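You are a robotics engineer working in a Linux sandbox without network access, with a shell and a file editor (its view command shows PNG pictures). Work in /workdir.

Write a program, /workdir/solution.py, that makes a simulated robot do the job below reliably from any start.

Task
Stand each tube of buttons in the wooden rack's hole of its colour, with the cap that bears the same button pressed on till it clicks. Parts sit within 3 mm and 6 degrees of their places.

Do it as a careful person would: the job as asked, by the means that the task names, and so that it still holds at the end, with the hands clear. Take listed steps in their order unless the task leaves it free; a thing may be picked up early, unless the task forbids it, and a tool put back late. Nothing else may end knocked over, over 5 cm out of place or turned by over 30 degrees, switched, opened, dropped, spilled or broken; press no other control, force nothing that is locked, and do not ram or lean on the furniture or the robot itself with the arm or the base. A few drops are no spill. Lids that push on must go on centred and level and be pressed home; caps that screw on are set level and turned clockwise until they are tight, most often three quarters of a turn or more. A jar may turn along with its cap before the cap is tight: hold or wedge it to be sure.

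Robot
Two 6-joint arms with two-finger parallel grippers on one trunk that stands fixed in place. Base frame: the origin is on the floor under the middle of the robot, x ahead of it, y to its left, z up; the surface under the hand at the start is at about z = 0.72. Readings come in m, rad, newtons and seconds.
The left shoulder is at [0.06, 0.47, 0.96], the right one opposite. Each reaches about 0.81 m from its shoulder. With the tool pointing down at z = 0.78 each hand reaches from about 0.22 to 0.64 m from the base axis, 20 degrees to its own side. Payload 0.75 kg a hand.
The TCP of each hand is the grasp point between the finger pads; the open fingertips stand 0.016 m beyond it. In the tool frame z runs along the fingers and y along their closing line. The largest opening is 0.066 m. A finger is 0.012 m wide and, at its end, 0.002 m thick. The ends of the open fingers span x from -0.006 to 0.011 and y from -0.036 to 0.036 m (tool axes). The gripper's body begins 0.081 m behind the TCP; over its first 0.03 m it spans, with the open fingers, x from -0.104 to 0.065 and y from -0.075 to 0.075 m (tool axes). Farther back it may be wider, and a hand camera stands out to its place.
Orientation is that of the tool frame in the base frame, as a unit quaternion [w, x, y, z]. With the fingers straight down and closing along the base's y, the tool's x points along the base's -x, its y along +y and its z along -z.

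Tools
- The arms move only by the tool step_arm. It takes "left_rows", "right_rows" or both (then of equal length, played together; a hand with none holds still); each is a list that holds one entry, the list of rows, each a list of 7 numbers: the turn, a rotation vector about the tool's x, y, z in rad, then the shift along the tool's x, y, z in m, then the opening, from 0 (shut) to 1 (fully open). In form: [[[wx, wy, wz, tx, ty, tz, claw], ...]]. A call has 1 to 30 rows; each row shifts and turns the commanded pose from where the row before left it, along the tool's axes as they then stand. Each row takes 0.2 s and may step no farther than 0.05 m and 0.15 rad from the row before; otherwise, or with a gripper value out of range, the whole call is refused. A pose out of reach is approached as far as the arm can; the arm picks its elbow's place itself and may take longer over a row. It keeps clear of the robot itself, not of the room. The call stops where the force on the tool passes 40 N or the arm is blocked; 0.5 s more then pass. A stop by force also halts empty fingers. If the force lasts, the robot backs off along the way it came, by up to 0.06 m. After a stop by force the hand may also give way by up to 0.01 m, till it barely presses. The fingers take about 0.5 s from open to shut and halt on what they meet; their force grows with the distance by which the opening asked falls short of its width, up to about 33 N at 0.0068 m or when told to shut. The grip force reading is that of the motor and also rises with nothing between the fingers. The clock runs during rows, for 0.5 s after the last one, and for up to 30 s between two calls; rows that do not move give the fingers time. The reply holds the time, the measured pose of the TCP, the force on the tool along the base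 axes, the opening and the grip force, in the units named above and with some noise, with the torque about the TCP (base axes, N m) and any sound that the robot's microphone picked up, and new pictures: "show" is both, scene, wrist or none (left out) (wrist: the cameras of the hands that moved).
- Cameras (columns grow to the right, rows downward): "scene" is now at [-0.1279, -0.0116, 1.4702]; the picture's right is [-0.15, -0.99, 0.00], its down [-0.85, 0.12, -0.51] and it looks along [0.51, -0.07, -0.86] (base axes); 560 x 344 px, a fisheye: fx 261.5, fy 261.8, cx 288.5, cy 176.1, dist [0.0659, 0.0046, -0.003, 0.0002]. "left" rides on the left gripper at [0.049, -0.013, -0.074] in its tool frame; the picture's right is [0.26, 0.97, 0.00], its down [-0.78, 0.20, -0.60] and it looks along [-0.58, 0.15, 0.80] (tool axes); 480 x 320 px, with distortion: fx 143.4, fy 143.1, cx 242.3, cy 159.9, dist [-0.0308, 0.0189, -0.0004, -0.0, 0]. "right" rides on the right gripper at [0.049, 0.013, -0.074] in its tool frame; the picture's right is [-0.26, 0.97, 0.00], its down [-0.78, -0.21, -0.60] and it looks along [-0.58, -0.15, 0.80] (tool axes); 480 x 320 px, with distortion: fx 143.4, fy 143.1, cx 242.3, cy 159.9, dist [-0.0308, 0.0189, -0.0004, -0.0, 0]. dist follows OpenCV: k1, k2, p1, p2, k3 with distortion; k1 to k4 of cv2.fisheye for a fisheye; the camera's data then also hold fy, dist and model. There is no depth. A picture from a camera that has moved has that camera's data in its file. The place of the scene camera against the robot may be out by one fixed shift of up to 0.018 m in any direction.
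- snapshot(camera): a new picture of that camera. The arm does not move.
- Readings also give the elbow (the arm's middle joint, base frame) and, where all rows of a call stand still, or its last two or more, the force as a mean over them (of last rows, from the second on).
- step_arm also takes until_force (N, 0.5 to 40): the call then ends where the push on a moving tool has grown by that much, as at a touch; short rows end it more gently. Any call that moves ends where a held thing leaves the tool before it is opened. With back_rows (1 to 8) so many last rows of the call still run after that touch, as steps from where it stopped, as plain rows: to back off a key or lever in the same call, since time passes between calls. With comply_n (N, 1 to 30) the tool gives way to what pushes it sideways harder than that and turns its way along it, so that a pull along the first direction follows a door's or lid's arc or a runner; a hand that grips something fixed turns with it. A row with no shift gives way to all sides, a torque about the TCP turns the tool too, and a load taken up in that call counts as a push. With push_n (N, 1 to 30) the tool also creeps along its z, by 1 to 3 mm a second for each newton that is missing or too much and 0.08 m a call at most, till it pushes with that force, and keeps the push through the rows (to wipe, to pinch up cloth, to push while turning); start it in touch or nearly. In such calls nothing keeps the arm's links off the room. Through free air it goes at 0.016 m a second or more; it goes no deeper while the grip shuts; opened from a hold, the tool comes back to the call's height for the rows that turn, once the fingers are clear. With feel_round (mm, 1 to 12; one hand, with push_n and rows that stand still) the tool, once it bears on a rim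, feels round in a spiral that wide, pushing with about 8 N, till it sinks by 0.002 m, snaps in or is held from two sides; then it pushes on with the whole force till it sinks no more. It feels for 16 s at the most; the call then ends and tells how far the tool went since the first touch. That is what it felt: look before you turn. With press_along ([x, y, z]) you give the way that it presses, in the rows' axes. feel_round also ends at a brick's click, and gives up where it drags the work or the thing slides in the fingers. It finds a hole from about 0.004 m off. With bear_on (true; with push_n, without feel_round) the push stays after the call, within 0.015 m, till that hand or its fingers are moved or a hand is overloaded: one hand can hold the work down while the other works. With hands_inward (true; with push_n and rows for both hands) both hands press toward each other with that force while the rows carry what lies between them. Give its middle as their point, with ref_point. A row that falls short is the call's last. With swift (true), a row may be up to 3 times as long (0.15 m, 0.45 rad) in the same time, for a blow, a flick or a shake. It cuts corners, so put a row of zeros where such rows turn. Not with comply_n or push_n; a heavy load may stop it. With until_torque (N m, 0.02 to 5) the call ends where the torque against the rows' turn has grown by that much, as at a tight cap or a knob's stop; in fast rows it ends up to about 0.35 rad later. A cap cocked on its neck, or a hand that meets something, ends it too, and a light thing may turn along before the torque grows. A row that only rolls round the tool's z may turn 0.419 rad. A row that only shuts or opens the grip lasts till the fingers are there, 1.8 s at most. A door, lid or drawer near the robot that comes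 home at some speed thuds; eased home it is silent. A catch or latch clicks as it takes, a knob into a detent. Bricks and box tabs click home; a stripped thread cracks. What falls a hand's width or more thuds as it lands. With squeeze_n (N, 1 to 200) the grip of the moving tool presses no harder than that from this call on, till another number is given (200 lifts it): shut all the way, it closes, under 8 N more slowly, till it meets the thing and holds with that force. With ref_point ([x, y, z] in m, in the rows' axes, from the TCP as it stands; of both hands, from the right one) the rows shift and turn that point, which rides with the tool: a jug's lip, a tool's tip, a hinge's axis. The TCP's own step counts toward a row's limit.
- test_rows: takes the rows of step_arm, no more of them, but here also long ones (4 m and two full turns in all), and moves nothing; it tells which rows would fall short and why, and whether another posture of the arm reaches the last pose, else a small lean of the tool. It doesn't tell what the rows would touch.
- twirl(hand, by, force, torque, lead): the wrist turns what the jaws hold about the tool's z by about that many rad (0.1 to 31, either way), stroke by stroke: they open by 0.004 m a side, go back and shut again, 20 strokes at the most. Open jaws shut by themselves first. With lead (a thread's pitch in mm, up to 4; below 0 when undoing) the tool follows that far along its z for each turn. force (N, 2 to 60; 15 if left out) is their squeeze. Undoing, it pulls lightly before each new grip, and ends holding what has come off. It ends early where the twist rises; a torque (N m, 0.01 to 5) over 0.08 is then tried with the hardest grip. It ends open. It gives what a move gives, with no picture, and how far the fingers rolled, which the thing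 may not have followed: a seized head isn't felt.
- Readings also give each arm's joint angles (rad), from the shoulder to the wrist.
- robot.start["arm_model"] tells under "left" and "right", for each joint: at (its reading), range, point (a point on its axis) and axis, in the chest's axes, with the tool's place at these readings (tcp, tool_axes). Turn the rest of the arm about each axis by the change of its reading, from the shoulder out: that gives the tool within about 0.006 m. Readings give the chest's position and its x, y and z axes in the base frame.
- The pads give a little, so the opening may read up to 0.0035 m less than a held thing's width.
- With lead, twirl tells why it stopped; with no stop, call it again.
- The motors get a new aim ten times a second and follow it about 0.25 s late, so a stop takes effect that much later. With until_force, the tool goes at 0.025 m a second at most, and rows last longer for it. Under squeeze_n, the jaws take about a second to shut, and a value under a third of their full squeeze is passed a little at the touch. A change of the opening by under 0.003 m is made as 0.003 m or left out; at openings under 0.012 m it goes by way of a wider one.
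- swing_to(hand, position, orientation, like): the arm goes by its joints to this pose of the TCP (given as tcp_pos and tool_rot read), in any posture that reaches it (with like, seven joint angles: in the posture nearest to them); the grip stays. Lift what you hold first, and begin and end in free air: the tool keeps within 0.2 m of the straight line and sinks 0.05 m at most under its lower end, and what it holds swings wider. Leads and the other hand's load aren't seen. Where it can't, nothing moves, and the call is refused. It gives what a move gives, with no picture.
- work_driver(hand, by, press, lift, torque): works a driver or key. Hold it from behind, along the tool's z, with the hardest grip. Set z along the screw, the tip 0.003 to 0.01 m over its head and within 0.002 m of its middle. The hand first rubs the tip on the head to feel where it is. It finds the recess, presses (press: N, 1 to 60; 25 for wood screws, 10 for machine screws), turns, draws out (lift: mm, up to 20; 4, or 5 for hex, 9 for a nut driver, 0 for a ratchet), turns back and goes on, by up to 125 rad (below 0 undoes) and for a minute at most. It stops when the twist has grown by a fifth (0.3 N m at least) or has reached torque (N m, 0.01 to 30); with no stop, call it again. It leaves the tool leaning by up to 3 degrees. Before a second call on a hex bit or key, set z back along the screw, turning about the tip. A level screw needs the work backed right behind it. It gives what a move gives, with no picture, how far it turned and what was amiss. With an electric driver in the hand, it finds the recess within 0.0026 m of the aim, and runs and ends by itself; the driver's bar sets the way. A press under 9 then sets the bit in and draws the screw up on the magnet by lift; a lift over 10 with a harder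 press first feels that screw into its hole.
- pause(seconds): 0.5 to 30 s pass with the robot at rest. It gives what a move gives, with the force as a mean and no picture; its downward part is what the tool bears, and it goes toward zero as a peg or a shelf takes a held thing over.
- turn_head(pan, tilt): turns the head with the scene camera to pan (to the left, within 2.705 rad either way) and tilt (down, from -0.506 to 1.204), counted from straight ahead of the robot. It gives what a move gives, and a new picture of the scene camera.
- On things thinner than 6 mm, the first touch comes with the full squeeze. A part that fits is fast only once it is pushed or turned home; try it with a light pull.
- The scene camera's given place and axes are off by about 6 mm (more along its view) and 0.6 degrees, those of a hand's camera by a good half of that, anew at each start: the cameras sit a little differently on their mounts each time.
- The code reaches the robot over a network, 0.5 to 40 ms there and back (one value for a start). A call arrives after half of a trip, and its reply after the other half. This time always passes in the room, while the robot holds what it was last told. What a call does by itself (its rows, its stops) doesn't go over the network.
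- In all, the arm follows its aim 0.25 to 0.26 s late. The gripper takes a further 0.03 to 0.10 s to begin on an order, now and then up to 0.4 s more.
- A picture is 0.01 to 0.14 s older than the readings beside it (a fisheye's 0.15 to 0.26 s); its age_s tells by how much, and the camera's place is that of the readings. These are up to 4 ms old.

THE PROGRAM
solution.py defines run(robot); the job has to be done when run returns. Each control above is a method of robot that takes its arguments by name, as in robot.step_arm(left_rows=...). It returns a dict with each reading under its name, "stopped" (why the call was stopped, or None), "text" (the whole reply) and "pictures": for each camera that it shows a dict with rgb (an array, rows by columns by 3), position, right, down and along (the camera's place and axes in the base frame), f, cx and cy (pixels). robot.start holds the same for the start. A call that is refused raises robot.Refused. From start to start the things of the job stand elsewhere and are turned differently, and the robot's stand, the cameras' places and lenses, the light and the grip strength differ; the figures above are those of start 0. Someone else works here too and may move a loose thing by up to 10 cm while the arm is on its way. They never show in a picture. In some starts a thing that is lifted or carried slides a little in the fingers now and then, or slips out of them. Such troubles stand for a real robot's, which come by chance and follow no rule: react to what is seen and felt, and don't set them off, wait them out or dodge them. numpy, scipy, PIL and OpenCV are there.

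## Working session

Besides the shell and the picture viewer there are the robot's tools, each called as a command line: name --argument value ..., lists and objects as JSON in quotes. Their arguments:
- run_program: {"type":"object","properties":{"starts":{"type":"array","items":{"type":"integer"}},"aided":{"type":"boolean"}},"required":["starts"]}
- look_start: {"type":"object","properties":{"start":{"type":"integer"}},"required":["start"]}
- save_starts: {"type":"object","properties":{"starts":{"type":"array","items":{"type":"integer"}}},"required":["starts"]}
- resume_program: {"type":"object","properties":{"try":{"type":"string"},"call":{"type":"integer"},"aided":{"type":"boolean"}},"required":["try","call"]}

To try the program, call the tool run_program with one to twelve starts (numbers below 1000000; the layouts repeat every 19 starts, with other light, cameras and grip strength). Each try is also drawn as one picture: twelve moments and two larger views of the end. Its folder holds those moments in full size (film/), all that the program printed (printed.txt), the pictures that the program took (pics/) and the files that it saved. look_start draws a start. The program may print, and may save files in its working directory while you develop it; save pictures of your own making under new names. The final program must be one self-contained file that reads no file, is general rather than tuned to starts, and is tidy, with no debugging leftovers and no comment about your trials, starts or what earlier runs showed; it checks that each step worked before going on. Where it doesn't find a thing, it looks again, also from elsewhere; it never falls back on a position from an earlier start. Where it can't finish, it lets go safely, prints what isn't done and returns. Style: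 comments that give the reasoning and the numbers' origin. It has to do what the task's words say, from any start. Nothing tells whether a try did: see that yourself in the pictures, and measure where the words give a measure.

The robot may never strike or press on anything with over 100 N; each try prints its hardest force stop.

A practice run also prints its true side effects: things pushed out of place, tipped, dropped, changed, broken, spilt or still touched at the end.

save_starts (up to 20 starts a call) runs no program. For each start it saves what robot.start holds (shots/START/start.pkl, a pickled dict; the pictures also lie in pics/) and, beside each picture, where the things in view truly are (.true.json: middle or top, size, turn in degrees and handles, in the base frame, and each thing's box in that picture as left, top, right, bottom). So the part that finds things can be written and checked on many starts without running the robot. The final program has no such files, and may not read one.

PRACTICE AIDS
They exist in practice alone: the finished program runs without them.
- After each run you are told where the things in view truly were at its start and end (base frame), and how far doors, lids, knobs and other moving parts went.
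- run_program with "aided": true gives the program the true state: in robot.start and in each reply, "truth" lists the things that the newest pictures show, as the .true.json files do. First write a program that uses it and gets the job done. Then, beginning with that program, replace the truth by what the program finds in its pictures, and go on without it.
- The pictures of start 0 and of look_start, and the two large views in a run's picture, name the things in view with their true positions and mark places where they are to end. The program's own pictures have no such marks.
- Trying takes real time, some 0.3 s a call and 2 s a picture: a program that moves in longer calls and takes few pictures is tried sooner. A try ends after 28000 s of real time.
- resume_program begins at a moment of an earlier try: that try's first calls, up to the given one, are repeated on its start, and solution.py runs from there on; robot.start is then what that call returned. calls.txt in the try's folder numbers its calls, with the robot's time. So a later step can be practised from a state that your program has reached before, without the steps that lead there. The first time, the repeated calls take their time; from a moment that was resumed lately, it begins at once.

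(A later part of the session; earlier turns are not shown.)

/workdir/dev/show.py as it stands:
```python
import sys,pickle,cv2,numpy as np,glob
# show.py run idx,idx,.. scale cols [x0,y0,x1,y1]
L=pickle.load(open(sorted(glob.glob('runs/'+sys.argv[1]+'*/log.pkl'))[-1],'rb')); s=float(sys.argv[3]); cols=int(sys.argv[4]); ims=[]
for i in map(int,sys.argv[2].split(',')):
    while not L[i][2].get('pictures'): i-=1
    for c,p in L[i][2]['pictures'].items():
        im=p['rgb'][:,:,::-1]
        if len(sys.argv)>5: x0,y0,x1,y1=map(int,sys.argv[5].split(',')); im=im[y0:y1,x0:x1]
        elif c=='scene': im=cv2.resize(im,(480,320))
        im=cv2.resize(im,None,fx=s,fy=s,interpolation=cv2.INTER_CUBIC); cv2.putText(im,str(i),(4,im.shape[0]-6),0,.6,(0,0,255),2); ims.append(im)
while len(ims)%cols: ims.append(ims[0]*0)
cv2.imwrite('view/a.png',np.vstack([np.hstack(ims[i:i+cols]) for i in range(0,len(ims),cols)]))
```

```bash
cd /workdir; cut -c1-260 runs/010_start10/dbg.txt; python3 dev/show.py 010 2,3,26,28 1.5 2
```

```text
[2] [-0.1204, 0.0045, 1.4771]
[3] [-0.1424, 0.0034, 1.4581]
[4] 0.08 0.1 0 left hand would fall short: row 12, 13, 14, 15, 16, 17, 18, 19, 20, 21, 22, 23, 24 (row 12: the arm would meet the robot's body; short by 0.009 m and 0.0 rad; no clear posture reaches the last pose from here)
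[5] 0.12 0.1 0 left hand would fall short: row 12, 13, 14, 15, 16, 17, 18, 19, 20, 21, 22, 23, 24 (row 12: the arm would meet the robot's body; short by 0.008 m and 0.0 rad; no clear posture reaches the last pose from here)
[6] 0.15 0.1 0 left hand would fall short: row 12, 13, 14, 15, 16, 17, 18, 19, 20, 21, 22, 23, 24 (row 12: the arm would meet the robot's body; short by 0.007 m and 0.0 rad; no clear posture reaches the last pose from here)
[7] 0.17 0.1 0 left hand would fall short: row 12, 13, 14, 15, 16, 17, 18, 19, 20, 21, 22, 23, 24 (row 12: the arm would meet the robot's body; short by 0.007 m and 0.0 rad; no clear posture reaches the last pose from here)
[8] 0.19 0.1 0 left hand would fall short: row 16, 17, 18, 19, 20, 21, 22, 23, 24 (row 16: the arm would meet the robot's body; short by 0.009 m and 0.0 rad; no clear posture reaches the last pose from here; it does with the tool turned by [0.0, 0.524, 0.0] ra
[9] 0.21 0.1 0 left hand would fall short: row 21, 22, 23, 24 (row 21: the arm would meet the robot's body; short by 0.01 m and 0.0 rad; no clear posture reaches the last pose from here; it does with the tool turned by [-0.367, 0.367, -0.017] rad about the bas
[10] 0.23 0.1 0 left hand would fall short: row 21, 22, 23, 24 (row 21: the arm would meet the robot's body; short by 0.007 m and 0.0 rad; no clear posture reaches the last pose from here; it does with the tool turned by [-0.192, 0.192, 0.0] rad about the base
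[11] 0.26 0.1 0 every row is in reach
[12] 0.08 0.1 -1.57 left hand would fall short: row 12, 13, 14, 15, 16, 17, 18, 19, 20, 21, 22, 23, 24 (row 12: the arm would meet the robot's body; short by 0.009 m and 0.0 rad; no clear posture reaches the last pose from here)
[13] 0.12 0.1 -1.57 left hand would fall short: row 12, 13, 14, 15, 16, 17, 18, 19, 20, 21, 22, 23, 24 (row 12: the arm would meet the robot's body; short by 0.008 m and 0.0 rad; no clear posture reaches the last pose from here)
[14] 0.15 0.1 -1.57 left hand would fall short: row 12, 13, 14, 15, 16, 17, 18, 19, 20, 21, 22, 23, 24 (row 12: the arm would meet the robot's body; short by 0.008 m and 0.0 rad; no clear posture reaches the last pose from here)
[15] 0.17 0.1 -1.57 left hand would fall short: row 12, 13, 14, 15, 16, 17, 18, 19, 20, 21, 22, 23, 24 (row 12: the arm would meet the robot's body; short by 0.008 m and 0.0 rad; no clear posture reaches the last pose from here)
[16] 0.19 0.1 -1.57 left hand would fall short: row 12, 13, 14, 15, 16, 17, 18, 19, 20, 21, 22, 23, 24 (row 12: the arm would meet the robot's body; short by 0.006 m and 0.0 rad; no clear posture reaches the last pose from here)
[17] 0.21 0.1 -1.57 left hand would fall short: row 12, 13, 14, 15, 16, 17, 18, 19, 20, 21, 22, 23, 24 (row 12: the arm would meet the robot's body; short by 0.005 m and 0.0 rad; no clear posture reaches the last pose from here; it does with the tool turned by
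[18] 0.23 0.1 -1.57 left hand would fall short: row 17, 18, 19, 20, 21, 22, 23, 24 (row 17: the arm would meet the robot's body; short by 0.008 m and 0.0 rad; no clear posture reaches the last pose from here; it does with the tool turned by [0.0, 0.262, 0.0] r
[19] 0.26 0.1 -1.57 every row is in reach
[20] 0.19 0.45 0 left hand would fall short: row 12, 13, 14, 15, 16, 17, 18, 19, 20, 21, 22, 23, 24 (row 12: the arm would meet the robot's body; short by 0.004 m and 0.0 rad; no clear posture reaches the last pose from here; it does with the tool turned by [0
[21] 0.21 0.45 0 left hand would fall short: row 14, 15, 16, 17, 18, 19, 20, 21, 22, 23, 24 (row 14: the arm would meet the robot's body; short by 0.007 m and 0.0 rad; no clear posture reaches the last pose from here; it does with the tool turned by [-0.367, 0
[22] 0.23 0.45 0 left hand would fall short: row 18, 19, 20, 21, 22, 23, 24 (row 18: the arm would meet the robot's body; short by 0.005 m and 0.0 rad; no clear posture reaches the last pose from here; it does with the tool turned by [-0.192, 0.192, 0.0] rad a
[23] 0.26 0.45 0 every row is in reachTraceback (most recent call last):
  File "/workdir/dev/show.py", line 5, in <module>
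    while not L[i][2].get('pictures'): i-=1
              ~^^^
IndexError: list index out of range
```

```bash
cd /workdir; python3 dev/show.py 010 2,3,25,27 1.5 2
```

```text
(no output)
```

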